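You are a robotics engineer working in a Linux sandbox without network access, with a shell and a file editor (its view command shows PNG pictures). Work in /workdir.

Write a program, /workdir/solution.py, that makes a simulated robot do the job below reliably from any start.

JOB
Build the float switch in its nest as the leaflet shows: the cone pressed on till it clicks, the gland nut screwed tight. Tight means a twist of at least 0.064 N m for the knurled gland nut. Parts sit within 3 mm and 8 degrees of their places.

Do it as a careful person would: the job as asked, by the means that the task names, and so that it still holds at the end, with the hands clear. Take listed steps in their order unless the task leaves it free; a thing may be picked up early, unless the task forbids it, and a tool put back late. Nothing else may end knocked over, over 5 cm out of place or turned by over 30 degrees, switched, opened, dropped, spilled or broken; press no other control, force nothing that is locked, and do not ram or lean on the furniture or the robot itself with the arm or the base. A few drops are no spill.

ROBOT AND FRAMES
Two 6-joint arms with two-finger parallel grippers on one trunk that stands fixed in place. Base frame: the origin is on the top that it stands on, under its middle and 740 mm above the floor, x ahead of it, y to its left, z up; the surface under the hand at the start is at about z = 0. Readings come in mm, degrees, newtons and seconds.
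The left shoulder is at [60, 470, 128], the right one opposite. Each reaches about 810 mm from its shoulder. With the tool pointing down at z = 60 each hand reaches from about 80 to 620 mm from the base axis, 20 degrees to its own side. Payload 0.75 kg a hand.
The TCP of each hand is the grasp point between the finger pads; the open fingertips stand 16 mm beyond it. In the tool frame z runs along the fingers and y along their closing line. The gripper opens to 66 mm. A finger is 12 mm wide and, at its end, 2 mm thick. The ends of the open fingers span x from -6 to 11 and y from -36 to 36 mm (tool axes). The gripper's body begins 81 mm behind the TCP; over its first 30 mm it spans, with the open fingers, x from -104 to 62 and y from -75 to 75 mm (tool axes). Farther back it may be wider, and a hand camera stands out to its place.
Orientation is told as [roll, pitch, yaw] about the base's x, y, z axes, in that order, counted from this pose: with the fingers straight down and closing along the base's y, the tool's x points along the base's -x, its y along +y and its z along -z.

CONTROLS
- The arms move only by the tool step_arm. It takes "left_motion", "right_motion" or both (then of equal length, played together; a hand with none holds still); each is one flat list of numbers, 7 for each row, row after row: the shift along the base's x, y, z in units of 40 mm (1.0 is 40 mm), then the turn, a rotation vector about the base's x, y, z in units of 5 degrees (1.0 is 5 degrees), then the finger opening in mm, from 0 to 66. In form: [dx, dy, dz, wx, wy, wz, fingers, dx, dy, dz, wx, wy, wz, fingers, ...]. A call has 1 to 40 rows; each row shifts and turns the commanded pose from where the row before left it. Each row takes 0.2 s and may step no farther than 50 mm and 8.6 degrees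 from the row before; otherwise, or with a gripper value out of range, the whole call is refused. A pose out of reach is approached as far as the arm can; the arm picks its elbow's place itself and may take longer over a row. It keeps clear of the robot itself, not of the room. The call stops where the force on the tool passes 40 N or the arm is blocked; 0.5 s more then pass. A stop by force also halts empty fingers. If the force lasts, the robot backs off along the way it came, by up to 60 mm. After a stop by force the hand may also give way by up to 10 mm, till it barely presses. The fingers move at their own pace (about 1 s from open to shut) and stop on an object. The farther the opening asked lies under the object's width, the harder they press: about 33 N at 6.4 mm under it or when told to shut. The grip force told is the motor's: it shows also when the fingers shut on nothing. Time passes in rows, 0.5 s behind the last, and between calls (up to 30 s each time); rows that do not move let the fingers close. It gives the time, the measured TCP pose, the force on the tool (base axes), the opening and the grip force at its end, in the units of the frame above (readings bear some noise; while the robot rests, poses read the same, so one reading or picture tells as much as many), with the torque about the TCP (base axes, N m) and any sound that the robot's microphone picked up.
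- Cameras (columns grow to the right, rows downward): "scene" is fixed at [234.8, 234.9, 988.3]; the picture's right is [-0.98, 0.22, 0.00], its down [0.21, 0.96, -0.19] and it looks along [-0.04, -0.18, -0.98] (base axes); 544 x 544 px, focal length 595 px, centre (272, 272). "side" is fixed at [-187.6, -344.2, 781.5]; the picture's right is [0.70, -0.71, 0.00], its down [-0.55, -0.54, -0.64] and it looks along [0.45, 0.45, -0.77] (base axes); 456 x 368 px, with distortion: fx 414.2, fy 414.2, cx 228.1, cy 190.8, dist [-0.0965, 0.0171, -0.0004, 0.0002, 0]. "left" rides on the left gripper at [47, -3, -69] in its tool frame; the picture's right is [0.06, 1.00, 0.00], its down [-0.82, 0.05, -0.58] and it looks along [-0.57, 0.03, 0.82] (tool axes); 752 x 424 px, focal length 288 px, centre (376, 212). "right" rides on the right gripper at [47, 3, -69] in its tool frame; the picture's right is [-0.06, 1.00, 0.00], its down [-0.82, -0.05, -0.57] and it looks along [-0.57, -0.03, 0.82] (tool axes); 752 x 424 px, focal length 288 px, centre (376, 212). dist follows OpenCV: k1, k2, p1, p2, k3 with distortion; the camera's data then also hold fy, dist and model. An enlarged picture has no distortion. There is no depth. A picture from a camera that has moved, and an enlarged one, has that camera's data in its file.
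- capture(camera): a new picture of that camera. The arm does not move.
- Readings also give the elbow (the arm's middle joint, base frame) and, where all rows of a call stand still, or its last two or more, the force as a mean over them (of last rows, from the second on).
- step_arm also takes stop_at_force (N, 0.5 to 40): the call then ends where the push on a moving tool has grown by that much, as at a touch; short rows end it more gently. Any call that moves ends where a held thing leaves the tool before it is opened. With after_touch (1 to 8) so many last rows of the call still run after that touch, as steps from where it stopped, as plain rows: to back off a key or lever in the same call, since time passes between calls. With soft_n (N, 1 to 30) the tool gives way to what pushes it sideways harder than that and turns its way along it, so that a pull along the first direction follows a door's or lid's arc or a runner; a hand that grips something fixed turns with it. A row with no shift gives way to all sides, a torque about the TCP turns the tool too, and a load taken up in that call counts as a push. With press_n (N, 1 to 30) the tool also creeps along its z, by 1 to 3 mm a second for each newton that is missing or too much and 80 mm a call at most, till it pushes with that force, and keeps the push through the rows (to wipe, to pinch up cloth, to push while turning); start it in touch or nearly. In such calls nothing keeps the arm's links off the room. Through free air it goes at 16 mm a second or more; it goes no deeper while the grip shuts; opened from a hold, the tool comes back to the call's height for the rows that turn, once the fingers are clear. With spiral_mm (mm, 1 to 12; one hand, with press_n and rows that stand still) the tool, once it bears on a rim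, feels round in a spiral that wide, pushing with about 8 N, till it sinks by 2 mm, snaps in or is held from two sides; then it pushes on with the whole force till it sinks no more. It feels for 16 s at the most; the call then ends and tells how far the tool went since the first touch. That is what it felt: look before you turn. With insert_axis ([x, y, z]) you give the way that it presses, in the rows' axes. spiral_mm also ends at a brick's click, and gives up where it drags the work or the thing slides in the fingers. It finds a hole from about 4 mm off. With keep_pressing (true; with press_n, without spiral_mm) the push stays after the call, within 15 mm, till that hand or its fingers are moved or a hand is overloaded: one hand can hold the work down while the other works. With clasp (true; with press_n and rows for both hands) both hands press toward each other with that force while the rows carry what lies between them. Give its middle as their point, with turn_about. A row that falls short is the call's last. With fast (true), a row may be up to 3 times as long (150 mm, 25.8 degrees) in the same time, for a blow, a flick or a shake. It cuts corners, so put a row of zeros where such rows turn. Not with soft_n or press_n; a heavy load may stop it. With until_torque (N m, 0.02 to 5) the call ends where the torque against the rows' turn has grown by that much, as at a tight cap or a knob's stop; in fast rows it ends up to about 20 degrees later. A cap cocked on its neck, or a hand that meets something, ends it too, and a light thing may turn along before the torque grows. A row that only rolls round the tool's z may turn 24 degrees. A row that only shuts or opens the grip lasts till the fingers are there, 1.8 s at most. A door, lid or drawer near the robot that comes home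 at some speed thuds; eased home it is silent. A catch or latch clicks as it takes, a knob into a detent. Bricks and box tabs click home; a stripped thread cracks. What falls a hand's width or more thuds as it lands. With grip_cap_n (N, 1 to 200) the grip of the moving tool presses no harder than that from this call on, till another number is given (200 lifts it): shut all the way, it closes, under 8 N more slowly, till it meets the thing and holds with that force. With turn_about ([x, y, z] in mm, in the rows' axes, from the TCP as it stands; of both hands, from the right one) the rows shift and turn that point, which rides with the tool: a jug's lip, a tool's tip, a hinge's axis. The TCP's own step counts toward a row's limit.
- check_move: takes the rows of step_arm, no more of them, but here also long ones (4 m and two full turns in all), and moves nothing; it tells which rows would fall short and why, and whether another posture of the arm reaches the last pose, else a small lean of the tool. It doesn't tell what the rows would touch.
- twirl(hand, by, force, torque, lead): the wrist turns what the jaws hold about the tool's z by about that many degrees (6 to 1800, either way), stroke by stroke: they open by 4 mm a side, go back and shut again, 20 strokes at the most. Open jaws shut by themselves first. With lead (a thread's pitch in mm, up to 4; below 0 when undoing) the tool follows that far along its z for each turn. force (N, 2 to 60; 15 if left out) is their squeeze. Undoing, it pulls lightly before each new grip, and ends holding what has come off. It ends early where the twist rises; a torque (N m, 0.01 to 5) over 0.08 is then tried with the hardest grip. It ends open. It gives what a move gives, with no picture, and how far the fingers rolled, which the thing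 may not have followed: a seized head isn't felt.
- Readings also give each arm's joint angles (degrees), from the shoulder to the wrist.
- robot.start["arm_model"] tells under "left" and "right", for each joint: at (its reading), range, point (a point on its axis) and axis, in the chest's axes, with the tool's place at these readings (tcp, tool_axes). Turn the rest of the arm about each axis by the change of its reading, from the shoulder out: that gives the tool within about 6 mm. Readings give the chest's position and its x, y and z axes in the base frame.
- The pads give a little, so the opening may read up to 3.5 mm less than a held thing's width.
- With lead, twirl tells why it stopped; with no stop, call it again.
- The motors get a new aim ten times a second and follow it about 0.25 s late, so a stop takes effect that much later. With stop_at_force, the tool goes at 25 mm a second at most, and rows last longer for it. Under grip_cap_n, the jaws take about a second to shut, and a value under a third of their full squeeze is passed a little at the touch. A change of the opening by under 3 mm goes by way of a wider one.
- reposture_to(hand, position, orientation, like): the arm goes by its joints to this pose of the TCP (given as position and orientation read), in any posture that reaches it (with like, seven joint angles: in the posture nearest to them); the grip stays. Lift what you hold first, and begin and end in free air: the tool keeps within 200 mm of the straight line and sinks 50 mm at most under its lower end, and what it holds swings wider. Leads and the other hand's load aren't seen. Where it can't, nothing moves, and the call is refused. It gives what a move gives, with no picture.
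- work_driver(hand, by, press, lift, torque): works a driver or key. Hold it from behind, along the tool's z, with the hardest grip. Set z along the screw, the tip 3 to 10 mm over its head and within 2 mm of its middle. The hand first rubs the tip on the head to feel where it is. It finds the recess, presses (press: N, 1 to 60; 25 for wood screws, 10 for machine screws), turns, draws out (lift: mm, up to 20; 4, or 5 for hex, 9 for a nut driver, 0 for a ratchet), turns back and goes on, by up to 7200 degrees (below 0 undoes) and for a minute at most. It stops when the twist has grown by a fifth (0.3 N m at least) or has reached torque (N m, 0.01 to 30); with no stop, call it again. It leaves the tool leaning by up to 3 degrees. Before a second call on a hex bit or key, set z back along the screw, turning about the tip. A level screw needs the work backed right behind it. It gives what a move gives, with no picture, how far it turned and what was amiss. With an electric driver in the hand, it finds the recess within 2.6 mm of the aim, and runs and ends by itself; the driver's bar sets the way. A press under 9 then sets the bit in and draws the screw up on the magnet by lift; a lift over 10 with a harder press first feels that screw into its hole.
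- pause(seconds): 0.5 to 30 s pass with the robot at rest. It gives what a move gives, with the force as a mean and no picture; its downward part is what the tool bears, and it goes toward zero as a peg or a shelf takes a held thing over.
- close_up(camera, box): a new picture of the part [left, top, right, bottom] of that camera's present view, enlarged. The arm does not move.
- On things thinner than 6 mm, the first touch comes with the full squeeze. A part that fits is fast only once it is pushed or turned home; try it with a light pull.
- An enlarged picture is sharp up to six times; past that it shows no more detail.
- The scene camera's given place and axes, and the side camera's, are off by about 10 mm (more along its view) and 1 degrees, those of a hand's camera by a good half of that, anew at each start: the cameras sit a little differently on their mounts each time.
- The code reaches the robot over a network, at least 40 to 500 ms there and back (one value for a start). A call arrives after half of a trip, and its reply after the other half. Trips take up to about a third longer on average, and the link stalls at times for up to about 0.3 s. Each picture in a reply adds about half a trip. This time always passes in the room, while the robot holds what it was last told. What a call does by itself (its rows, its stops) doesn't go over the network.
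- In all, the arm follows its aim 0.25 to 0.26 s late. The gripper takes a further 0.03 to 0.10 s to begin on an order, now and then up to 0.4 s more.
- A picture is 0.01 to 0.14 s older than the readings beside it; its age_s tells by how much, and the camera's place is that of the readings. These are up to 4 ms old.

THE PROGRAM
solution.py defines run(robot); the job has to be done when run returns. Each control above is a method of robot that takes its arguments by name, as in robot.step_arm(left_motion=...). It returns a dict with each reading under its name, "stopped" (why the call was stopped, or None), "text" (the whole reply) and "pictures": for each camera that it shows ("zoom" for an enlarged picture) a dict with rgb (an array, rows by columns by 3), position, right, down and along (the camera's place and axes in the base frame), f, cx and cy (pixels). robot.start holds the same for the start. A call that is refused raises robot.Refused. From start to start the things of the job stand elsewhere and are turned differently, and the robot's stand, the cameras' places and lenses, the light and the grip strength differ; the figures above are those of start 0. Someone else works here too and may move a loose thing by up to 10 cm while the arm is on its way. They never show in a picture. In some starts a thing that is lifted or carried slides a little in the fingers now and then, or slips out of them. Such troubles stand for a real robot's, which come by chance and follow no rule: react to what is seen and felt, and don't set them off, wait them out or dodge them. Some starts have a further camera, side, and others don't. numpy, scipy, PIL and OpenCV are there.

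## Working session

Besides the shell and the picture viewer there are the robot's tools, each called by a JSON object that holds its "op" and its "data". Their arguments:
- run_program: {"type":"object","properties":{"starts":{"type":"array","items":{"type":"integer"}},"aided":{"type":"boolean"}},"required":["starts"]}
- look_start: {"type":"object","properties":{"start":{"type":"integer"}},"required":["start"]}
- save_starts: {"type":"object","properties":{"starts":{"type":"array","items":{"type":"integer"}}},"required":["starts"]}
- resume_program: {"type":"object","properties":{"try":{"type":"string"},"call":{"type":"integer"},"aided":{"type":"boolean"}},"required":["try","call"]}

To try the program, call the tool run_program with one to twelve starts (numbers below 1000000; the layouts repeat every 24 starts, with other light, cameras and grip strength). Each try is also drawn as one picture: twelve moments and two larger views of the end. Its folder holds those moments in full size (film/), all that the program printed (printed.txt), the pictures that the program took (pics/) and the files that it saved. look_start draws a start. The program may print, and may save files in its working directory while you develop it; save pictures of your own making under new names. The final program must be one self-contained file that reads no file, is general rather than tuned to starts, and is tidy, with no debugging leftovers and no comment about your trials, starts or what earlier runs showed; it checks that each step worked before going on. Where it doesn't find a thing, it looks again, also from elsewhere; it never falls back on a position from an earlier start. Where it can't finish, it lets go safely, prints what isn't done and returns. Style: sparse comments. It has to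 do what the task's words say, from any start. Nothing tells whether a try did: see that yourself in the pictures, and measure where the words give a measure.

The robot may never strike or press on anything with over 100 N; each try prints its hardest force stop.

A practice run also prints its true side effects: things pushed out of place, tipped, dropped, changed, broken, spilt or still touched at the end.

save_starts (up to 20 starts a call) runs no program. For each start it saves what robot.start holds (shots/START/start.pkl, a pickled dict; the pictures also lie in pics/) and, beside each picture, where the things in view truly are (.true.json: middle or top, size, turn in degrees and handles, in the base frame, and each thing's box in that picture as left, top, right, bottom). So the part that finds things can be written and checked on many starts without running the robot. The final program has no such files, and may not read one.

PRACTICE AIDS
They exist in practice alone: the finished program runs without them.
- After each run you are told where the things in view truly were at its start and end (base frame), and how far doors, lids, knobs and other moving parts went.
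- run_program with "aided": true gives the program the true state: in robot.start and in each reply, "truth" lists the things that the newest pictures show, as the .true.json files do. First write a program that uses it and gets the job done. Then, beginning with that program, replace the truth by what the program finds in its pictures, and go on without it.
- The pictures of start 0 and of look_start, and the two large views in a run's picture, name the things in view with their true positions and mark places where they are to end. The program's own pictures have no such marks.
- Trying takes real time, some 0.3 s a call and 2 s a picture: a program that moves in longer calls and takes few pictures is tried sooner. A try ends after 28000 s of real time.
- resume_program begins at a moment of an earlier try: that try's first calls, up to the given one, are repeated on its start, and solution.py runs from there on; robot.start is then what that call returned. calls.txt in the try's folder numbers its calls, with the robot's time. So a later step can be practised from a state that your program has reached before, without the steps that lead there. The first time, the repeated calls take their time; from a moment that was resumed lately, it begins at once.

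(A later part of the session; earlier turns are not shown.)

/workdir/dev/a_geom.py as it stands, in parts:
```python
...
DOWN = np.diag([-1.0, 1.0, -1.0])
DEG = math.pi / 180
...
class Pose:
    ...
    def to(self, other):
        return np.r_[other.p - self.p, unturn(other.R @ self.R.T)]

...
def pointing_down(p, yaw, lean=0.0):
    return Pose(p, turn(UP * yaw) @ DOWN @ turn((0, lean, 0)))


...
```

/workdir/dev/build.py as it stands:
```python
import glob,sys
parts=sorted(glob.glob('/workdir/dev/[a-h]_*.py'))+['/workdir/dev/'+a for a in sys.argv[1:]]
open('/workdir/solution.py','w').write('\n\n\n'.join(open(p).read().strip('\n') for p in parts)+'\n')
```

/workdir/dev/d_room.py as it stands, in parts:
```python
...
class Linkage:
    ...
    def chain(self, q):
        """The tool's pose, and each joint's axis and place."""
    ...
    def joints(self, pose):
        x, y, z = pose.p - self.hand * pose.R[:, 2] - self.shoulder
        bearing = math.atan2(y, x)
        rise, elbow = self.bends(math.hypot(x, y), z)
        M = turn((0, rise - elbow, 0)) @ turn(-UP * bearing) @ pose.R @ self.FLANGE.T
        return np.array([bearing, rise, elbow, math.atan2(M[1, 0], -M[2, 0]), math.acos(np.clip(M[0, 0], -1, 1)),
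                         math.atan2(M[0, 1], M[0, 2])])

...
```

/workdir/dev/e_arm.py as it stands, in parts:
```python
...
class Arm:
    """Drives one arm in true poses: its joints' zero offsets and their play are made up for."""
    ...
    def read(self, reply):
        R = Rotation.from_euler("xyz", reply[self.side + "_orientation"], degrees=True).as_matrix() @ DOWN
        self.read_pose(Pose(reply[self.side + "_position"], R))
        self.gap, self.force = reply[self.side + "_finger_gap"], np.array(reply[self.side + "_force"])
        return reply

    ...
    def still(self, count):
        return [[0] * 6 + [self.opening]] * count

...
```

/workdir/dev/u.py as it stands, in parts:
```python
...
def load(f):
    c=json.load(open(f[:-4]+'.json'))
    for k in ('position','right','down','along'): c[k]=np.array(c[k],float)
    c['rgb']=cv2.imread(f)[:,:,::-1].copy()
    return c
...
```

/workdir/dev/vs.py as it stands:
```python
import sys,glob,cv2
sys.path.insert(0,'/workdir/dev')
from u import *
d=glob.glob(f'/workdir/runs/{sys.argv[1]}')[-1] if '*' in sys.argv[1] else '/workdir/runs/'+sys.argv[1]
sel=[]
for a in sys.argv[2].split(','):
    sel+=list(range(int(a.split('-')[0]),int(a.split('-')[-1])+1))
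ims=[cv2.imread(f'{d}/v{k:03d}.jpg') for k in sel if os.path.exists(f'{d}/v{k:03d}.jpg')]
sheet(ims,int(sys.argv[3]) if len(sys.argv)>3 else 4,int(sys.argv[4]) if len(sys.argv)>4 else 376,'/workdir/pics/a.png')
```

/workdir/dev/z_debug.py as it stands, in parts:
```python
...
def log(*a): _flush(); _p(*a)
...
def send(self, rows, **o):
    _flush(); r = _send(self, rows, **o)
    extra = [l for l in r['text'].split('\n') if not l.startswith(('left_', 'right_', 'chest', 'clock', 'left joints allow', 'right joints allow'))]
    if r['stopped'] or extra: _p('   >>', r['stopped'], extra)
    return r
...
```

{"op": "run_program", "data": {"starts": [23]}}

```text
start 23: the program ran to its end; ended at 591 s after 279 calls; force stops 0; side effects: none; picture: runs/014_start23/film.png
truly, at the start (base frame, mm): float cup middle [110.0, -56.0, 25.0], turned 130.0 degrees; ball guide middle [161.0, 285.0, 25.0], turned -83.0 degrees; steel ball middle [192.0, -115.0, 10.0], turned -170.0 degrees; microswitch carrier middle [281.0, 21.0, 13.0], turned 50.0 degrees; float gasket middle [118.0, 161.0, 4.0], turned 167.0 degrees; float cone middle [264.0, 357.0, 30.0], turned 177.0 degrees; knurled gland nut middle [218.0, 149.0, 11.0], turned 64.0 degrees; ball rest middle [200.0, -170.0, 6.0], turned 90.0 degrees
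truly, at the end (base frame, mm): float cup middle [150.0, 70.0, 33.0], turned 66.0 degrees; ball guide middle [150.0, 69.0, 36.0], turned -158.0 degrees; steel ball middle [151.0, 69.0, 21.0], turned 136.0 degrees; microswitch carrier middle [150.0, 69.0, 66.0], turned 28.0 degrees; float gasket middle [150.0, 70.0, 46.0], turned 104.0 degrees; float cone middle [150.0, 70.0, 80.0], turned 65.0 degrees; knurled gland nut middle [150.0, 70.0, 119.0], turned 110.0 degrees; ball rest middle [200.0, -170.0, 6.0], turned 90.0 degrees; leaflet middle [-164.0, 54.0, 133.0], turned 91.0 degrees
```

```bash
cd /workdir; cat runs/014_start23/log.txt | cut -c1-230 | grep -v -E "^(left|right|chest)[_ ]"
```

```text
   [1] mast sup 0.75 n 78 loc 0.00 at [-14.39  -4.36   1.22] tilt [0.02 0.2 ] yaw -0
   [2] fingers sup 0.94 n 140 loc 0.00 at [1.72 5.21 4.93] tilt [-0.26 -0.06] yaw -0
   [3] fingers sup 0.84 n 150 loc 0.00 at [ 1.74  3.73 -0.65] tilt [-0.58  0.14] yaw 0
   [4] nest sup 0.79 n 494 loc 0.75 at [151.2   68.69   1.76] tilt [-0.73 -0.62] yaw 89
   [5] cup sup 0.24 n 584 loc 0.91 at [269.53 347.53   4.06] tilt [ 0.26 -0.38] yaw -3
   [5] cone sup 0.85 n 285 loc 0.94 at [268.84 354.17   4.95] tilt [-0.39 -0.24] yaw -1
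   [6] cup sup 0.78 n 637 loc 0.96 at [109.05 -58.53   1.26] tilt [-0.35  0.16] yaw 0
   [6] cone sup 0.54 n 299 loc 0.96 at [104.41 -58.27  -5.15] tilt [0.99 0.17] yaw 7
   [7] carrier sup 0.84 n 150 loc 0.69 at [281.79  17.18   0.69] tilt [0.21 0.33] yaw 48
   [8] guide sup 0.82 n 216 loc 0.66 at [164.72 283.56   1.21] tilt [-0.09 -0.1 ] yaw -0
   [9] rest sup 0.72 n 162 loc 0.95 at [ 197.5  -174.38   -4.66] tilt [0.58 0.07] yaw 89
   [10] nut sup 0.36 n 62 loc 0.68 at [218.55 148.68   0.35] tilt [0.06 0.  ] yaw 0
   [11] gasket sup 0.51 n 320 loc 0.84 at [120.57 160.08  -0.94] tilt [-0.59  0.46] yaw 0
   [12] ball sup 0.57 n 29 loc 0.85 at [ 191.17 -119.4     0.15] tilt [ 0.   -0.01] yaw -0
   [13] fingers sup 0.79 n 213 loc 0.00 at [-0.06  0.    0.02] tilt [-0.17  0.07] yaw -0
   [14] nest sup 0.88 n 255 loc 0.75 at [143.42  85.92   0.7 ] tilt [-1.01 -3.  ] yaw 92
   [15] nest sup 0.85 n 515 loc 0.97 at [154.5   68.3    0.28] tilt [ 0.03 -0.01] yaw 90
   [16] nest sup 0.82 n 492 loc 0.92 at [150.87  69.6   -0.12] tilt [-0.69 -0.04] yaw 89
== cup 44.853118896484375 right 10.0 0.0 [-1.09  0.32  0.71  0.51  2.38  2.29]
   [17] cup sup 0.74 n 513 loc 0.96 at [109.02 -58.92   0.43] tilt [0.18 0.07] yaw 0
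   [18] cup sup 0.71 n 717 loc 0.94 at [108.57 -58.46   0.24] tilt [0.2  0.12] yaw 0
gripped cup 51.4 miss [ 0.18  1.04  0.41  0.    0.   -0.  ]
   [19] nest sup 0.88 n 186 loc 0.00 at [151.62  68.58   0.16] tilt [ 0.02 -0.08] yaw 89
onto nest [ 0.68 -0.1   0.16  0.08  0.02  0.1 ] 0.8777638294114289
   [20] cup sup 0.72 n 631 loc 0.00 at [ 0.91  0.29 53.2 ] tilt [-0.28 -0.34] yaw -170
hold cup [-0.28  0.25 -0.38 -0.27  0.23  0.  ] 0.7237117925729845
   [21] nest sup 0.85 n 187 loc 0.00 at [151.38  68.44   0.24] tilt [-0.02 -0.08] yaw 89
onto nest [ 0.44 -0.23  0.24  0.08 -0.02  0.1 ] 0.8540674604743664
   [22] cup sup 0.70 n 626 loc 0.00 at [ 0.89  0.29 53.22] tilt [-0.26 -0.35] yaw -170
hold cup [-0.02 -0.    0.02 -0.01 -0.02  0.  ] 0.7008457298836218
miss [ 0.15 -1.4  -1.62 -0.19  0.05  0.25]
   [23] nest sup 0.90 n 182 loc 0.00 at [151.34  68.4    0.2 ] tilt [-0.04 -0.06] yaw 89
onto nest [ 0.4  -0.28  0.2   0.06 -0.04  0.07] 0.8974410966716877
   [24] cup sup 0.72 n 624 loc 0.00 at [ 0.92  0.28 53.22] tilt [-0.28 -0.34] yaw -170
hold cup [ 0.02 -0.01 -0.    0.01  0.02 -0.  ] 0.718217753964033
miss [-0.02  0.01  0.66 -0.1  -0.03 -0.42]
in cup [ 0.13  0.54 -4.08 -0.15  0.    0.03] [1.1 3.2 3.6] 51.4
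   [25] cup sup 0.72 n 552 loc 0.00 at [151.67  68.32   9.09] tilt [0.09 0.05] yaw -0
placed cup [ 0.34 -0.06  0.89 -0.05  0.09 -0.  ] 0.7240431263967229
   [26] fingers sup 0.94 n 218 loc 0.00 at [-0.05  0.04  0.14] tilt [-0.07 -0.05] yaw 0
   [27] nest sup 0.78 n 135 loc 0.78 at [160.07  62.12  -4.12] tilt [-1.97 -0.35] yaw 85
   [28] nest sup 0.75 n 268 loc 0.83 at [149.2   69.16   0.15] tilt [-0.8  -0.14] yaw 89
   [29] nest sup 0.80 n 256 loc 0.91 at [151.2   67.74  -0.63] tilt [-0.53  0.23] yaw 89
== guide 80.58296203613281 left 260.0 0.0 [ 1.61  0.79  0.26 -3.13  1.32 -2.23]
   [30] guide sup 0.75 n 253 loc 0.53 at [158.44 284.28   0.18] tilt [-0.39 -0.16] yaw -0
   [31] guide sup 0.69 n 422 loc 0.56 at [157.51 284.97   0.51] tilt [-0.36 -0.14] yaw -0
gripped guide 26.4 miss [ 0.18 -0.18  0.91 -0.   -0.01 -0.  ]
   [32] cup sup 0.75 n 387 loc 0.00 at [149.39  69.57   8.9 ] tilt [-0.16 -0.32] yaw 90
onto cup [-0.36 -0.32  0.9   0.32 -0.16 -0.  ] 0.7469393911288461
   [33] guide sup 0.65 n 267 loc 0.00 at [ 1.25  0.84 54.89] tilt [ 0.13 -1.04] yaw 80
hold guide [ 0.01  0.61 -0.2  -0.72 -0.02 -0.  ] 0.6472299474631076
   [34] cup sup 0.79 n 430 loc 0.00 at [149.73  69.32   9.25] tilt [-0.22 -0.3 ] yaw 90
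onto cup [-0.01 -0.56  1.25  0.3  -0.22  0.  ] 0.7853106629215447
   [35] guide sup 0.43 n 268 loc 0.00 at [ 1.14  0.88 54.72] tilt [ 0.29 -1.1 ] yaw 80
hold guide [-0.11  0.04 -0.18 -0.06 -0.15 -0.  ] 0.42518425883350947
miss [ 1.53 -2.34  2.02 -0.27  0.05 -0.11]
   [36] cup sup 0.80 n 401 loc 0.00 at [149.79  69.45   9.59] tilt [-0.21 -0.32] yaw 90
onto cup [ 0.04 -0.44  1.59  0.32 -0.21  0.  ] 0.798209499950901
   [37] guide sup 0.51 n 266 loc 0.00 at [ 1.2   0.84 54.85] tilt [ 0.18 -1.06] yaw 80
hold guide [ 0.06 -0.04  0.14  0.04  0.11 -0.  ] 0.5103276493810117
miss [ 0.34 -1.13  1.43 -0.2  -0.07 -0.02]
   [38] cup sup 0.77 n 396 loc 0.00 at [149.74  69.59   9.53] tilt [-0.21 -0.32] yaw 90
onto cup [-0.   -0.3   1.53  0.32 -0.21  0.  ] 0.7654371653837477
   [39] guide sup 0.45 n 267 loc 0.00 at [ 1.22  0.78 54.82] tilt [ 0.19 -0.98] yaw 80
hold guide [ 0.01 -0.06 -0.04  0.07 -0.02  0.  ] 0.44575500303283544
miss [-0.5  -1.05  1.1  -0.21  0.53  0.2 ]
   [40] cup sup 0.75 n 407 loc 0.00 at [149.71  69.5    9.17] tilt [-0.22 -0.37] yaw 90
onto cup [-0.04 -0.39  1.17  0.37 -0.22  0.  ] 0.7546008817083899
   [41] guide sup 0.46 n 266 loc 0.00 at [ 1.25  0.76 54.86] tilt [ 0.12 -0.96] yaw 80
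hold guide [ 0.03 -0.02  0.04  0.03  0.07 -0.  ] 0.4638161489348311
miss [-0.15  0.59 -0.15 -0.05 -0.33 -0.07]
in guide [-0.06  0.81 -1.56  0.37 -0.06  0.18] [ 1.2 -3.2  4.9] 26.4
   [42] guide sup 0.61 n 276 loc 0.00 at [148.81  69.76  12.34] tilt [-0.16 -0.11] yaw -10
placed guide [-0.84  0.37 -0.83  0.11 -0.16 -0.  ] 0.608517244400366
== ball 42.52073287963867 right 280.0 0.0 [-0.9   0.13  0.41  0.38  2.36  1.69]
   [43] ball sup 0.48 n 40 loc 0.87 at [ 188.66 -117.84    0.  ] tilt [-0.    0.01] yaw -0
   [44] ball sup 0.32 n 65 loc 0.78 at [ 189.07 -117.76    0.02] tilt [0.01 0.  ] yaw -0
gripped ball 18.2 miss [-0.25  0.04  1.43 -0.    0.01 -0.  ]
   [45] guide sup 0.53 n 152 loc 0.00 at [148.63  68.87  12.11] tilt [-0.12 -0.05] yaw 90
onto guide [-0.91 -0.89  0.11  0.05 -0.12 -0.  ] 0.5337933867820858
   [46] guide sup 0.58 n 126 loc 0.00 at [148.65  68.87  12.21] tilt [-0.1  -0.05] yaw 90
onto guide [-0.89 -0.89  0.21  0.05 -0.1  -0.  ] 0.5764463060501159
miss [-0.1   0.91  1.04  0.12  0.05  0.09]
   [47] guide sup 0.55 n 122 loc 0.00 at [148.59  69.05  12.17] tilt [-0.08 -0.05] yaw 90
onto guide [-0.95 -0.71  0.17  0.05 -0.08 -0.  ] 0.5514018283833877
miss [ 1.42 -0.42 -0.81 -0.33 -0.39 -0.2 ]
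   [48] guide sup 0.53 n 124 loc 0.00 at [148.61  69.06  12.19] tilt [-0.1  -0.07] yaw 90
onto guide [-0.93 -0.7   0.19  0.07 -0.1  -0.  ] 0.5310613040207947
miss [ 0.97 -0.04  0.16  0.08  0.08 -0.07]
   [49] guide sup 0.56 n 115 loc 0.00 at [148.46  69.03  12.13] tilt [-0.1  -0.05] yaw 90
onto guide [-1.08 -0.73  0.13  0.05 -0.1  -0.  ] 0.5628871692027868
miss [ 0.1  -0.45  1.69 -0.38  0.03 -0.36]
in ball [-0.38  0.05 -1.52 -0.17  0.09  0.02] [-0.4 -0.7  1.6] 18.2
   [50] ball sup 0.23 n 22 loc 0.00 at [147.95  67.83  12.87] tilt [-0.07 -0.2 ] yaw 10
placed ball [-0.43 -1.16  0.74  0.2  -0.07  0.  ] 0.23410117831053198
== carrier 78.9097900390625 right 350.0 0.0 [-0.89  0.01  0.19  0.4   2.53  1.96]
   [51] carrier sup 0.73 n 181 loc 0.82 at [280.3   18.47   0.81] tilt [-0.12  0.15] yaw 49
   [52] carrier sup 0.71 n 311 loc 0.81 at [278.67  18.66   1.16] tilt [0.   0.19] yaw 48
gripped carrier 36.5 miss [-0.09 -1.2  -0.8   0.    0.    0.  ]
   [53] guide sup 0.00 n 0 loc 0.00 at [148.42  69.62  12.  ] tilt [0. 0.] yaw 90
onto guide [0. 0. 0. 0. 0. 0.] 0.0
   [54] carrier sup 0.70 n 222 loc 0.00 at [ 1.82  0.06 21.01] tilt [-0.76  0.1 ] yaw 122
hold carrier [0.35 0.05 0.22 0.21 0.5  0.32] 0.6961943649040616
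   [55] guide sup 0.00 n 0 loc 0.00 at [148.42  69.62  12.  ] tilt [0. 0.] yaw 90
onto guide [0. 0. 0. 0. 0. 0.] 0.0
   [56] carrier sup 0.69 n 223 loc 0.00 at [ 1.79  0.07 21.03] tilt [-0.73  0.18] yaw 122
hold carrier [-0.03  0.01  0.02  0.08 -0.03  0.01] 0.6898951000074731
miss [-0.13 -0.05  0.36 -0.39  0.65 -0.09]
in carrier [-0.54  1.15 -3.13 -0.17  0.   -0.06] [0.1 1.3 4. ] 36.5
   [57] carrier sup 0.77 n 200 loc 0.00 at [148.52  69.49  54.34] tilt [-0.29 -0.31] yaw 91
placed carrier [ 0.1  -0.13 -0.66  0.31 -0.29  1.4 ] 0.7659834095072321
== gasket 34.016868591308594 left 300.0 0.0 [ 1.38  1.    0.56 -3.24  1.31 -2.9 ]
   [58] gasket sup 0.41 n 346 loc 0.77 at [116.79 160.16  -0.11] tilt [ 0.28 -0.38] yaw 0
   [59] gasket sup 0.41 n 452 loc 0.86 at [116.62 160.47   0.5 ] tilt [-0.01 -0.08] yaw 0
gripped gasket 58.6 miss [-0.86 -0.84  1.2   0.    0.   -0.  ]
   [60] cup sup 0.79 n 279 loc 0.00 at [148.26  69.26   9.04] tilt [ 0.03 -0.15] yaw 89
onto cup [-0.25 -0.31  1.04  0.15  0.03 -0.  ] 0.7948412463460706
   [61] gasket sup 0.61 n 471 loc 0.00 at [ 1.27  0.17 16.17] tilt [ 0.17 -0.48] yaw 120
hold gasket [ 0.04  0.17 -0.63 -0.45 -0.24 -0.  ] 0.6141777528727397
   [62] cup sup 0.80 n 271 loc 0.00 at [148.25  68.97   8.98] tilt [ 0.02 -0.22] yaw 89
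onto cup [-0.26 -0.6   0.98  0.22  0.02 -0.  ] 0.795039722769832
   [63] gasket sup 0.60 n 456 loc 0.00 at [ 1.23  0.19 15.87] tilt [-0.98 -0.29] yaw 120
hold gasket [-0.04  0.01 -0.3   0.19  1.14 -0.01] 0.6038632253471057
miss [ 1.63  1.   -1.3  -0.82 -1.03 -0.09]
   [64] cup sup 0.74 n 279 loc 0.00 at [148.46  69.01   8.9 ] tilt [-0.   -0.21] yaw 89
onto cup [-0.05 -0.56  0.9   0.21 -0.    0.  ] 0.7414201499414028
   [65] gasket sup 0.61 n 456 loc 0.00 at [ 1.23  0.19 15.82] tilt [-1.23 -0.24] yaw 120
hold gasket [ 0.    0.   -0.05  0.04  0.25 -0.  ] 0.6068498604518043
miss [-0.54  1.28  0.14  0.04 -0.01 -0.39]
   [66] cup sup 0.72 n 281 loc 0.00 at [148.11  69.22   8.94] tilt [ 0.07 -0.24] yaw 89
onto cup [-0.4  -0.36  0.94  0.24  0.07 -0.  ] 0.7213021228595441
   [67] gasket sup 0.61 n 447 loc 0.00 at [ 1.24  0.18 15.8 ] tilt [-1.34 -0.31] yaw 120
hold gasket [ 0.01 -0.01 -0.02 -0.07  0.11  0.  ] 0.6053752440536232
miss [ 0.34  0.01  0.37 -0.73 -0.21  0.06]
in gasket [-0.13 -0.26 -1.56  0.29  0.05  0.05] [-0.1 -4.3  5. ] 58.6
   [68] gasket sup 0.66 n 154 loc 0.00 at [147.91  68.97  42.68] tilt [-0.02 -1.11] yaw 0
placed gasket [-0.25 -0.04 -0.46  1.11 -0.02  0.  ] 0.6595435329334813
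== cone 99.65249633789062 left 10.0 0.0 [ 1.35  1.05  0.64 -3.2   1.23 -2.91]
   [69] cone sup 0.84 n 225 loc 0.86 at [258.57 357.13   0.9 ] tilt [-0.35 -0.23] yaw -1
   [70] cone sup 0.81 n 284 loc 0.93 at [258.11 355.87   1.01] tilt [-0.36 -0.17] yaw -1
gripped cone 13.7 miss [ 0.21 -0.26 -0.31 -0.   -0.   -0.  ]
   [71] cup sup 0.00 n 0 loc 0.00 at [146.31  69.25   8.  ] tilt [0. 0.] yaw 90
onto cup [0. 0. 0. 0. 0. 0.] 0.0
   [72] cone sup 0.78 n 203 loc 0.00 at [ 1.19 -0.36 67.06] tilt [0.45 0.35] yaw -169
hold cone [ 0.02 -0.2  -0.26  0.17 -0.31  0.  ] 0.7807678937840472
   [73] cup sup 0.00 n 0 loc 0.00 at [146.31  69.25   8.  ] tilt [0. 0.] yaw 90
onto cup [0. 0. 0. 0. 0. 0.] 0.0
   [74] cone sup 0.82 n 204 loc 0.00 at [ 1.13 -0.35 67.1 ] tilt [0.53 0.37] yaw -169
hold cone [-0.05  0.01  0.04  0.02 -0.08  0.  ] 0.8182098229149497
miss [ 0.29 -0.64  0.7  -0.07 -0.06 -0.11]
   [75] cup sup 0.00 n 0 loc 0.00 at [146.31  69.25   8.  ] tilt [0. 0.] yaw 90
onto cup [0. 0. 0. 0. 0. 0.] 0.0
   [76] cone sup 0.83 n 204 loc 0.00 at [ 1.14 -0.31 67.08] tilt [0.55 0.33] yaw -169
hold cone [ 0.    0.04 -0.02 -0.05 -0.02 -0.  ] 0.8256342085561876
miss [ 0.24 -0.44 -1.55 -0.22 -0.07 -0.19]
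   >> None ['heard: snap']
in cone [-0.31  0.99 -1.49  0.35  0.24  0.22] [ 0.5 -5.6 12.4] 13.7
press [-0.53  1.39 -1.49  0.49  0.24  0.22] [-0.4 -5.5 17.4] 13.7
press [-0.58  2.18 -1.45  0.98  0.34  0.2 ] [ 0.7 -4.5 21. ] 13.7
press [-0.91  2.37 -1.41  1.33  0.42  0.19] [ 0.2 -3.6 24.1] 13.7
press [-1.45  2.76 -0.58  1.68  0.51  0.17] [ 0.4 -1.9 25.7] 13.8
press [-1.59  2.94 -0.14  1.96  0.67  0.15] [ 0.2 -2.  33.1] 13.8
press [-1.72  2.84 -0.11  2.38  0.69  0.14] [-0.3 -0.7 39.2] 13.8
   [77] cone sup 0.81 n 207 loc 0.00 at [147.06  68.22  51.44] tilt [-0.15 -0.08] yaw -50
placed cone [ 0.75 -1.04  1.44  0.08 -0.15  0.  ] 0.8097801650909114
== nut 29.96349334716797 left 29.999999999999996 0.0 [ 1.09  1.04  0.66 -3.29  1.22 -3.39]
   [78] nut sup 0.36 n 71 loc 0.78 at [213.79 149.49   0.37] tilt [0.   0.03] yaw 0
   [79] nut sup 0.37 n 152 loc 0.76 at [213.17 149.34   1.62] tilt [ 0.16 -0.17] yaw 0
gripped nut 23.5 miss [ 0.89 -0.56  0.96 -0.01  0.    0.  ]
   [80] cone sup 0.82 n 166 loc 0.00 at [146.91  68.66  51.15] tilt [-0.03 -0.01] yaw 90
onto cone [ 0.74 -0.51  1.15  0.01 -0.03 -0.  ] 0.8168895057543624
   [81] nut sup 0.55 n 92 loc 0.00 at [-0.32  0.01 18.44] tilt [1.29 0.05] yaw -150
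hold nut [ 0.1   0.03 -0.61 -0.18 -1.51 -0.01] 0.5495284210503666
   [82] cone sup 0.56 n 141 loc 0.00 at [147.12  68.67  52.94] tilt [0.17 0.06] yaw 90
onto cone [ 0.95 -0.5   2.94 -0.06  0.17  0.  ] 0.561881647085043
   [83] nut sup 0.45 n 83 loc 0.00 at [-0.35 -0.02 18.21] tilt [ 2.41 -0.  ] yaw -150
hold nut [-0.04 -0.03 -0.22 -0.05 -1.12 -0.01] 0.4499023658166106
miss [-0.12  0.28 -0.4  -0.43  1.01 -0.05]
in nut [ 1.04  0.93 -0.58  0.05  0.04 -0.13] [ 1.4 -5.7  9.2] 23.4
[ -1.36 411.27 128.73   1.71   0.04]
clock: 524.4
fingers rolled: 288.0
strokes: 4 [  -0.84    1.66   13.33   -3.95   -0.52 -119.32]
clock: 585.8
fingers rolled: 21.0
strokes: 2
stopped: the twist at the wrist rose to the torque asked for [ -0.03   3.62  14.15   4.03   0.11 156.52]
   [84] nut sup 0.44 n 99 loc 0.00 at [145.68  68.44 109.58] tilt [0.32 0.62] yaw -10
placed nut [-1.61 -0.29  6.65 -0.62  0.32  0.  ] 0.44021302157873393
```

View /workdir/runs/014_start23/film.png

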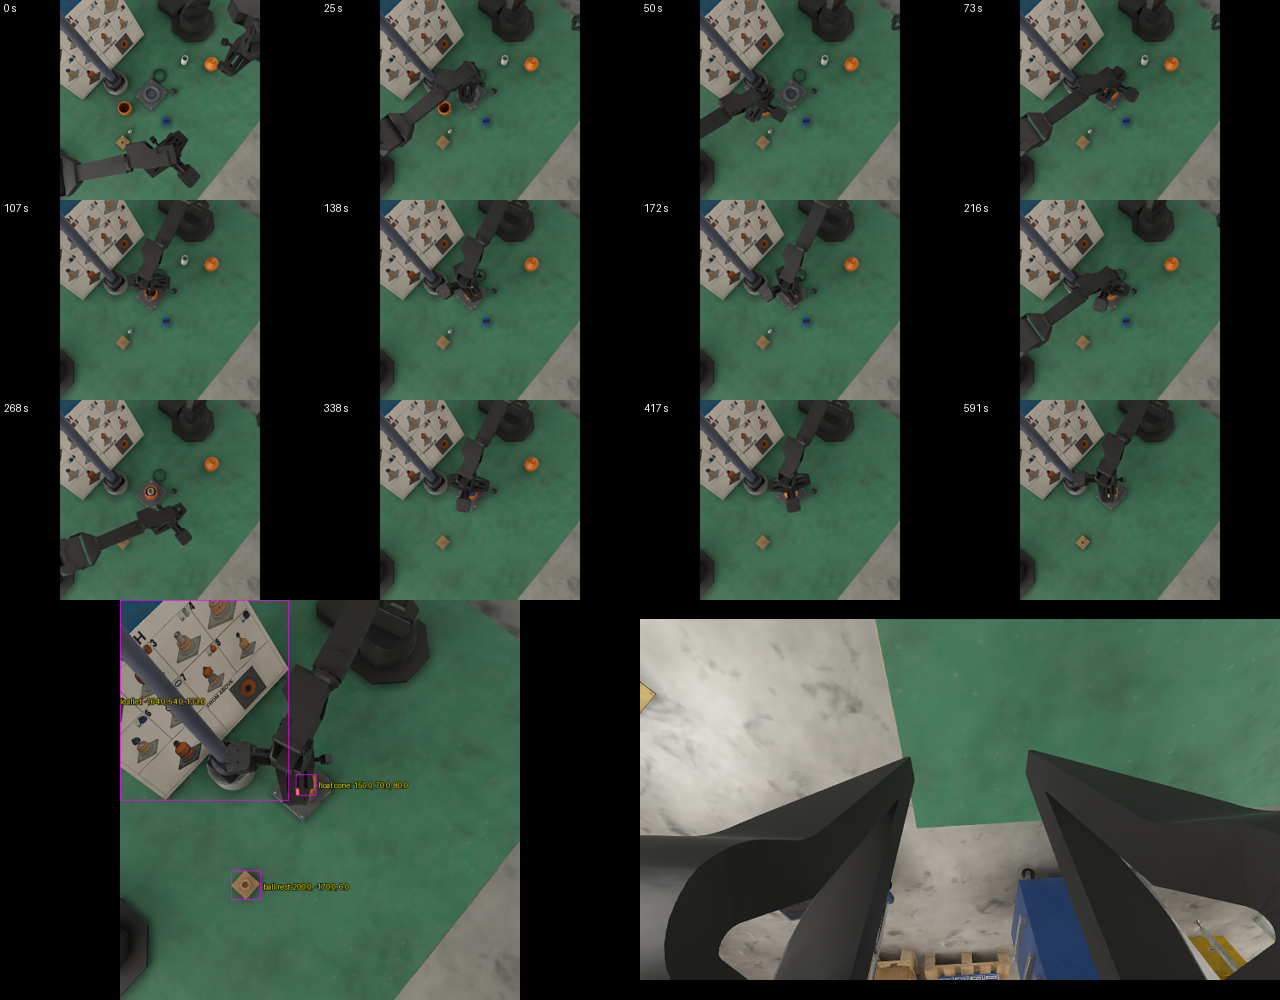

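```bash
cd /workdir; sed -n '/^in nut/,$p' runs/014_start23/log.txt | grep -v -E "^(right|chest)" | cut -c1-200; tail -22 runs/014_start23/calls.txt | cut -c1-150; ls -la --time-style=full-iso runs/014_start23/v0{01,12,25,42,50,57,68,77,83,84}.jpg | awk '{print $7,$9}'; python3 dev/vs.py 014_start23 50,53,57,66,68,73,77,81,83,84 3 500
```

```text
in nut [ 1.04  0.93 -0.58  0.05  0.04 -0.13] [ 1.4 -5.7  9.2] 23.4
[ -1.36 411.27 128.73   1.71   0.04]
clock: 524.4
left_position: [153.3, 60.8, 110.9]
left_orientation: [-1.1, 1.7, 133.7]
left_force: [0.6, -2.2, 2.1]
left_mean force: [-0.29, -1.36, 2.45]
left_moment: [0.19, -0.04, 0.0]
left_finger_gap: 66.0
left_gripper_force: 0.1
left_joint angles: [78.0, 14.3, 0.0, 93.9, -2.0, 71.0, -147.7]
left_elbow: [86.9, 341.0, 404.1]
fingers rolled: 288.0
strokes: 4 [  -0.84    1.66   13.33   -3.95   -0.52 -119.32]
clock: 585.8
left_position: [152.5, 58.8, 110.0]
left_orientation: [0.7, 2.2, -142.2]
left_force: [-0.6, 1.2, -1.0]
left_mean force: [-0.51, 2.04, -0.47]
left_moment: [-0.06, 0.01, -0.01]
left_finger_gap: 65.6
left_gripper_force: 0.0
left_joint angles: [78.4, 15.4, 0.0, 92.4, -2.4, 72.5, -63.1]
left_elbow: [88.0, 336.0, 401.1]
fingers rolled: 21.0
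strokes: 2
stopped: the twist at the wrist rose to the torque asked for [ -0.03   3.62  14.15   4.03   0.11 156.52]
   [84] nut sup 0.44 n 99 loc 0.00 at [145.68  68.44 109.58] tilt [0.32 0.62] yaw -10
placed nut [-1.61 -0.29  6.65 -0.62  0.32  0.  ] 0.44021302157873393
258 434.9 s close_up
259 436.6 s step_arm
260 438.7 s step_arm
261 440.6 s step_arm
262 442.5 s step_arm
263 447.1 s step_arm
264 448.4 s step_arm
265 449.7 s step_arm
266 450.1 s close_up
267 452.0 s step_arm
268 453.3 s step_arm
269 454.6 s step_arm
270 455.9 s step_arm
271 457.2 s step_arm
272 458.5 s step_arm
273 458.9 s close_up
274 460.9 s step_arm
275 524.4 s twirl
276 585.8 s twirl
277 587.9 s step_arm
278 590.5 s step_arm
279 590.9 s close_up
05:40:17.359064988 runs/014_start23/v001.jpg
05:40:37.657512195 runs/014_start23/v012.jpg
05:41:49.124698649 runs/014_start23/v025.jpg
05:43:41.417446138 runs/014_start23/v042.jpg
05:45:04.730855815 runs/014_start23/v050.jpg
05:45:55.934526364 runs/014_start23/v057.jpg
05:47:08.073143969 runs/014_start23/v068.jpg
05:48:28.437042440 runs/014_start23/v077.jpg
05:49:12.992203973 runs/014_start23/v083.jpg
05:51:45.671737523 runs/014_start23/v084.jpg
```

View /workdir/pics/a.png

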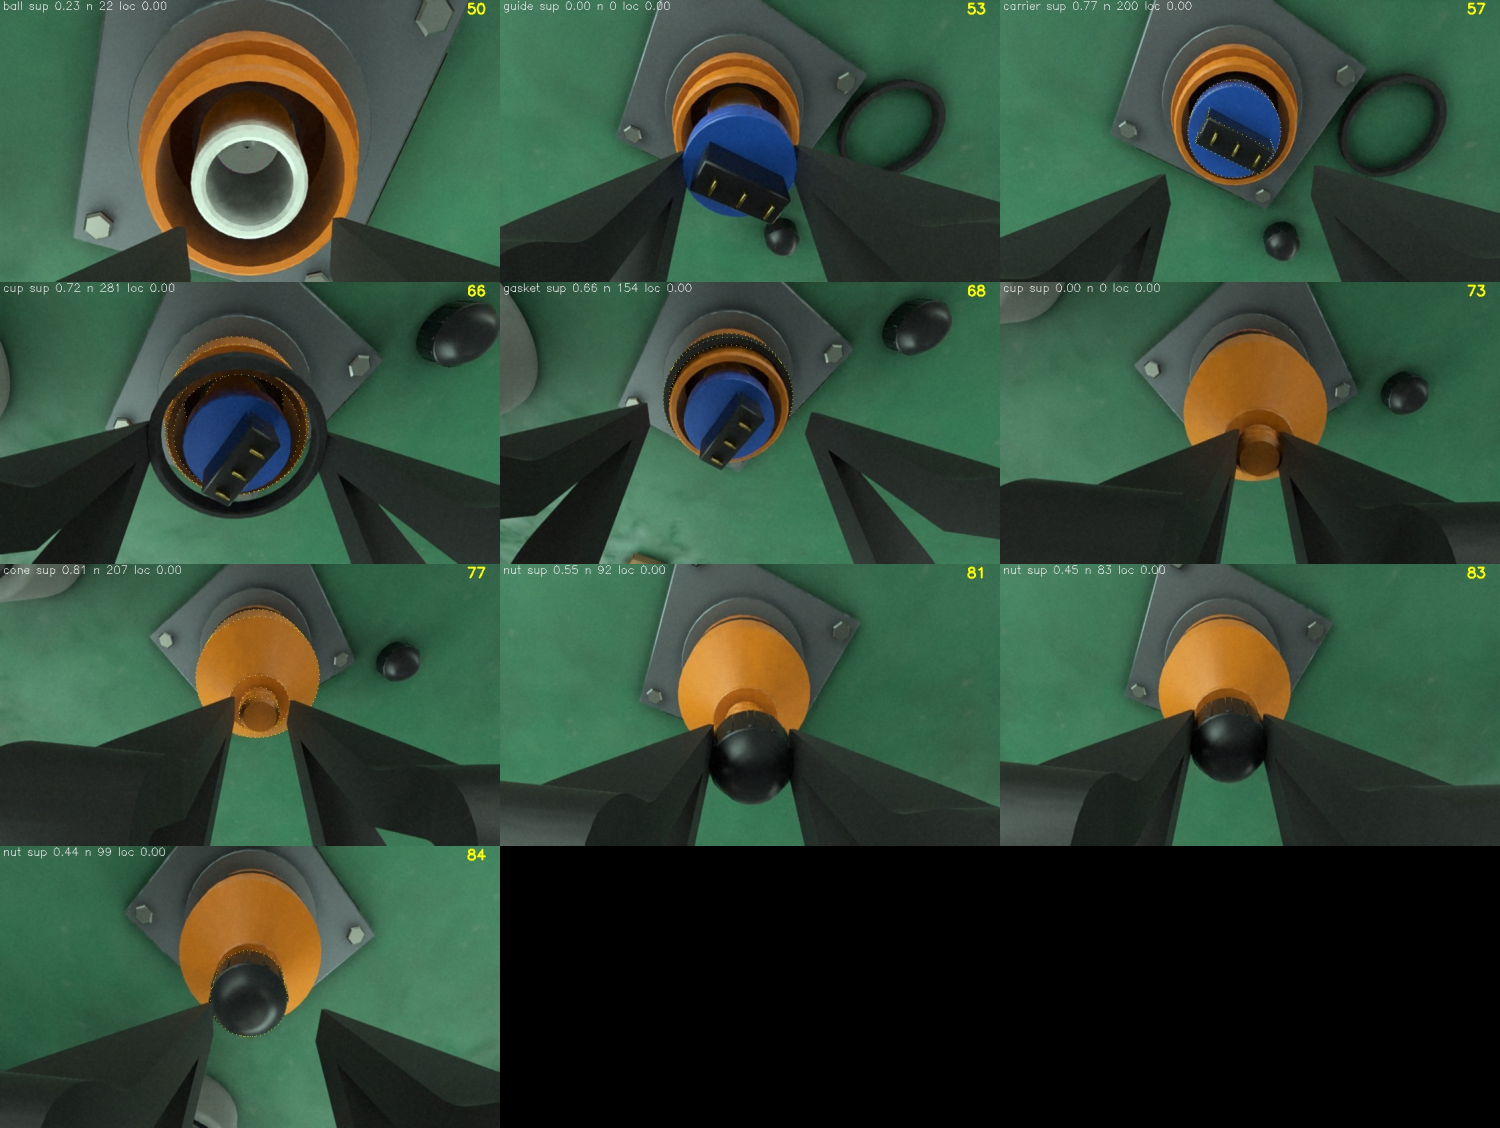

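```bash
cd /workdir
cat > dev/e6.py <<'E'
def run(robot):
    out=[]
    for side,P in (('left',[250,120,130]),):
        a=Arm(robot,side); L=a.linkage; cmd=Pose(a.told.p, DOWN)
        def go(qs,still=0,tag=''):
            nonlocal cmd
            rows=[]
            for q in qs:
                n=L.chain(q)[0]; s=cmd.to(n); cmd=n; rows.append([*s[:3]/40,*s[3:]/(5*DEG),66])
            r=a.send(rows+a.still(still)); out.append((tag,L.joints(cmd)/DEG,a.q/DEG,a.told.p,r['clock']))
        def wait():
            r=a.read(robot.pause(seconds=0.5)); out.append(('wait',L.joints(cmd)/DEG,a.q/DEG,a.told.p,r['clock']))
        def line(dq,n,tag,still=0):
            q=L.joints(cmd); go([q+dq*(k+1)/n for k in range(n)],still,tag)
        line(L.joints(pointing_down(P,-60*DEG))-L.joints(cmd),8,'move',1); wait(); wait()
        e5=np.eye(6)[5]
        for d in (120,-120,-120,120): line(e5*d*DEG,6,'roll',1)
        for j,ds in ((4,(.5,.2,.2,-.2,-.2,-.2,.1,.1,.1,.1)),(1,(-1,-.2,-.2,1,1,.2,.2)),(2,(1,.2,.2,-.6,-.2,-.2)),(0,(.5,.1,.1,-.3,-.1,-.1))):
            for k,d in enumerate(ds):
                line(np.eye(6)[j]*d*DEG,1,f'j{j} {d}',0)
                if k%3==0: wait()
    pickle.dump(out,open('log.pkl','wb'))
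E
python3 dev/build.py z_debug.py e6.py
```

```text
(no output)
```

{"op": "run_program", "data": {"starts": [23]}}

```text
start 23: the program ran to its end; ended at 63 s after 47 calls; force stops 0; side effects: none; picture: runs/015_start23/film.png
truly, at the start (base frame, mm): float cup middle [110.0, -56.0, 25.0], turned 130.0 degrees; ball guide middle [161.0, 285.0, 25.0], turned -83.0 degrees; steel ball middle [192.0, -115.0, 10.0], turned -170.0 degrees; microswitch carrier middle [281.0, 21.0, 13.0], turned 50.0 degrees; float gasket middle [118.0, 161.0, 4.0], turned 167.0 degrees; float cone middle [264.0, 357.0, 30.0], turned 177.0 degrees; knurled gland nut middle [218.0, 149.0, 11.0], turned 64.0 degrees; ball rest middle [200.0, -170.0, 6.0], turned 90.0 degrees
truly, at the end (base frame, mm): float cup middle [110.0, -56.0, 25.0], turned 130.0 degrees; ball guide middle [161.0, 285.0, 25.0], turned -83.0 degrees; steel ball middle [192.0, -115.0, 10.0], turned -170.0 degrees; microswitch carrier middle [281.0, 21.0, 13.0], turned 50.0 degrees; float gasket middle [118.0, 161.0, 4.0], turned 167.0 degrees; float cone middle [264.0, 357.0, 30.0], turned 177.0 degrees; knurled gland nut middle [218.0, 149.0, 11.0], turned 64.0 degrees; ball rest middle [200.0, -170.0, 6.0], turned 90.0 degrees; leaflet middle [-164.0, 54.0, 133.0], turned 91.0 degrees
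```

```bash
cd /workdir; python3 - <<'E'
import pickle,numpy as np
np.set_printoptions(precision=2,suppress=True,linewidth=200,floatmode='fixed',sign=' ')
L=pickle.load(open('runs/015_start23/log.pkl','rb')); q0=L[0][2]; p0=L[0][3]
for t,c,q,p,cl in L: print(f'{t:8s}',c-q,q-q0,p-p0); q0=q; p0=p
E
```

```text
move     [-0.08 -0.32  0.43  0.21 -0.94  0.36] [ 0.00  0.00  0.00  0.00  0.00  0.00] [ 0.00  0.00  0.00]
wait     [ 0.01 -0.31  0.22  0.11 -0.63  0.28] [-0.09 -0.01  0.21  0.11 -0.31  0.08] [-0.20 -0.20 -1.10]
wait     [ 0.02 -0.27  0.18  0.11 -0.65  0.29] [-0.01 -0.04  0.05 -0.00  0.02 -0.01] [-0.20  0.20 -0.50]
roll     [ 0.08 -0.07  0.19 -0.02 -1.16  0.48] [ -0.06  -0.20  -0.01   0.13   0.51 119.80] [-0.80  1.50 -1.30]
roll     [ 0.07  0.02  0.18  0.12 -0.86 -0.06] [   0.01   -0.10    0.01   -0.15   -0.30 -119.46] [ 0.10 -1.10 -0.70]
roll     [ 0.21  0.05  0.22 -0.31 -0.83  0.19] [  -0.13   -0.02   -0.03    0.43   -0.03 -120.25] [ 0.60  0.00  0.00]
roll     [ 0.07  0.04  0.15  0.12 -0.71  0.04] [  0.14   0.01   0.07  -0.43  -0.12 120.16] [-0.40 -0.30 -0.30]
j4 0.5   [ 0.07  0.00  0.08  0.12 -0.18 -0.06] [ 0.00  0.04  0.07  0.00 -0.03  0.10] [-0.10  0.20 -0.10]
wait     [ 0.06  0.00 -0.04  0.12 -0.15 -0.07] [ 0.01  0.00  0.12 -0.00 -0.02  0.01] [-0.20  0.50 -0.60]
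j4 0.2   [ 0.09  0.02 -0.03  0.02 -0.14 -0.02] [-0.03 -0.02 -0.01  0.10  0.19 -0.06] [-0.20  0.60 -0.10]
j4 0.2   [ 0.05  0.03 -0.04  0.25 -0.73 -0.22] [ 0.04 -0.01  0.00 -0.22  0.79  0.20] [-1.70  2.20  0.00]
j4 -0.2  [ 0.08  0.04 -0.02  0.15 -0.94 -0.15] [-0.04 -0.01 -0.01  0.10  0.01 -0.06] [ 0.10  0.00  0.00]
wait     [ 0.07  0.05 -0.02  0.15 -0.92 -0.17] [ 0.01 -0.01  0.00  0.00 -0.01  0.01] [ 0.10  0.00 -0.10]
j4 -0.2  [ 0.11  0.05 -0.06  0.14 -0.69 -0.12] [-0.04  0.00  0.04  0.01 -0.43 -0.04] [ 0.40 -1.30 -0.20]
j4 -0.2  [ 0.09  0.10 -0.04  0.14 -0.86 -0.14] [ 0.02 -0.04 -0.02  0.00 -0.02  0.02] [ 0.20 -0.10 -0.20]
j4 0.1   [ 0.09  0.10 -0.05  0.14 -0.75 -0.14] [ 0.00 -0.01  0.01 -0.00 -0.02  0.00] [ 0.00  0.00 -0.10]
wait     [ 0.04  0.09 -0.09  0.24 -0.72 -0.22] [ 0.06  0.01  0.04 -0.10 -0.03  0.08] [ 0.00  0.10 -0.10]
j4 0.1   [ 0.03  0.10 -0.08  0.24 -0.62 -0.24] [ 0.01 -0.01 -0.01  0.00  0.00  0.01] [ 0.10  0.00  0.00]
j4 0.1   [-0.00  0.01 -0.19  0.24 -0.39 -0.26] [ 0.03  0.09  0.12  0.00 -0.13  0.02] [ 0.10  0.20  0.00]
j4 0.1   [ 0.02  0.05 -0.19  0.14 -0.76 -0.22] [-0.02 -0.04 -0.01  0.09  0.47 -0.04] [-0.60  1.50 -0.20]
wait     [ 0.02  0.06 -0.15  0.14 -0.78 -0.21] [-0.01 -0.01 -0.03 -0.00  0.02 -0.01] [ 0.00 -0.10  0.10]
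j1 -1    [-0.01 -0.41 -0.15  0.15 -0.76 -0.25] [ 0.03 -0.53 -0.00 -0.01 -0.02  0.03] [ 0.20  0.00 -3.60]
wait     [-0.00 -0.39 -0.14  0.16 -0.75 -0.24] [-0.01 -0.02 -0.01 -0.00 -0.01 -0.01] [ 0.00 -0.10 -0.10]
j1 -0.2  [ 0.01 -0.57 -0.13  0.16 -0.74 -0.23] [-0.01 -0.02 -0.01 -0.00 -0.01 -0.01] [ 0.00 -0.10 -0.10]
j1 -0.2  [ 0.03 -0.60 -0.05  0.16 -0.74 -0.21] [-0.03 -0.17 -0.08 -0.00  0.00 -0.03] [ 0.00 -0.40 -0.80]
j1 1     [ 0.02  0.44 -0.07  0.27 -0.89 -0.25] [ 0.02 -0.04  0.02 -0.11  0.15  0.04] [-0.50  0.40 -0.30]
wait     [ 0.02  0.38 -0.12  0.26 -0.79 -0.24] [-0.01  0.05  0.05  0.00 -0.10 -0.01] [ 0.00 -0.10  0.10]
j1 1     [ 0.03  1.42 -0.05  0.26 -0.82 -0.24] [-0.00 -0.03 -0.07 -0.00  0.03 -0.00] [ 0.10 -0.20  0.10]
j1 0.2   [ 0.03  1.55 -0.08  0.26 -0.76 -0.23] [-0.01  0.06  0.03  0.00 -0.06 -0.01] [ 0.00 -0.10  0.30]
j1 0.2   [ 0.05  1.73 -0.01  0.26 -0.85 -0.21] [-0.02  0.02 -0.07 -0.00  0.09 -0.02] [-0.10 -0.10  0.50]
wait     [ 0.09  1.67  0.04  0.16 -0.87 -0.16] [-0.03  0.07 -0.05  0.10  0.02 -0.06] [ 0.20 -0.10  0.70]
j2 1     [ 0.04  1.36  0.45  0.26 -0.69 -0.23] [ 0.05  0.30  0.59 -0.10 -0.18  0.08] [-1.10  2.00 -0.80]
wait     [ 0.04  1.30  0.36  0.26 -0.66 -0.23] [-0.00  0.06  0.09 -0.00 -0.03 -0.00] [-0.20  0.30  0.00]
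j2 0.2   [ 0.04  1.28  0.25  0.27 -0.66 -0.23] [-0.00  0.02  0.32 -0.01  0.00  0.00] [-0.80  1.40 -1.40]
j2 0.2   [ 0.03  1.22  0.37  0.27 -0.64 -0.24] [ 0.01  0.06  0.08  0.00 -0.02  0.01] [-0.10  0.30  0.00]
j2 -0.6  [ 0.02  1.22 -0.26  0.27 -0.72 -0.25] [ 0.02  0.00  0.03 -0.00  0.08  0.02] [-0.10  0.40 -0.10]
wait     [ 0.03  1.25 -0.12  0.27 -0.83 -0.24] [-0.01 -0.03 -0.14 -0.00  0.11 -0.01] [ 0.10 -0.30  0.50]
j2 -0.2  [ 0.09  1.17 -0.31  0.17 -0.82 -0.16] [-0.06  0.08 -0.01  0.10 -0.01 -0.08] [ 0.00 -0.10  0.60]
j2 -0.2  [ 0.10  1.17 -0.32  0.16 -0.81 -0.14] [-0.01  0.00 -0.19  0.00 -0.01 -0.01] [ 0.40 -0.90  0.90]
j0 0.5   [ 0.19  1.09 -0.28  0.16 -0.73 -0.15] [ 0.41  0.08 -0.04  0.01 -0.08  0.01] [ 2.70  0.90  0.70]
wait     [ 0.17  1.04 -0.28  0.16 -0.67 -0.17] [ 0.02  0.05  0.00  0.00 -0.06  0.02] [ 0.20 -0.10  0.30]
j0 0.1   [ 0.16  1.08 -0.22  0.15 -0.70 -0.19] [ 0.12 -0.03 -0.06  0.00  0.03  0.02] [ 0.80  0.20  0.10]
j0 0.1   [ 0.14  0.99 -0.27  0.16 -0.63 -0.10] [ 0.12  0.08  0.05 -0.00 -0.07 -0.08] [ 0.70  0.40  0.30]
j0 -0.3  [-0.15  1.02 -0.20  0.16 -0.68 -0.09] [-0.01 -0.02 -0.07 -0.00  0.05 -0.01] [ 0.00 -0.20  0.20]
wait     [-0.14  1.01 -0.14  0.16 -0.74 -0.08] [-0.01  0.00 -0.06 -0.00  0.06 -0.01] [ 0.00 -0.10  0.30]
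j0 -0.1  [-0.21  0.97 -0.20  0.15 -0.63 -0.05] [-0.03  0.04  0.05  0.00 -0.11 -0.03] [-0.10 -0.20  0.00]
j0 -0.1  [-0.16  0.97 -0.18  0.16 -0.65 -0.00] [-0.15  0.00 -0.01 -0.00  0.02 -0.05] [-0.90 -0.50  0.10]
```

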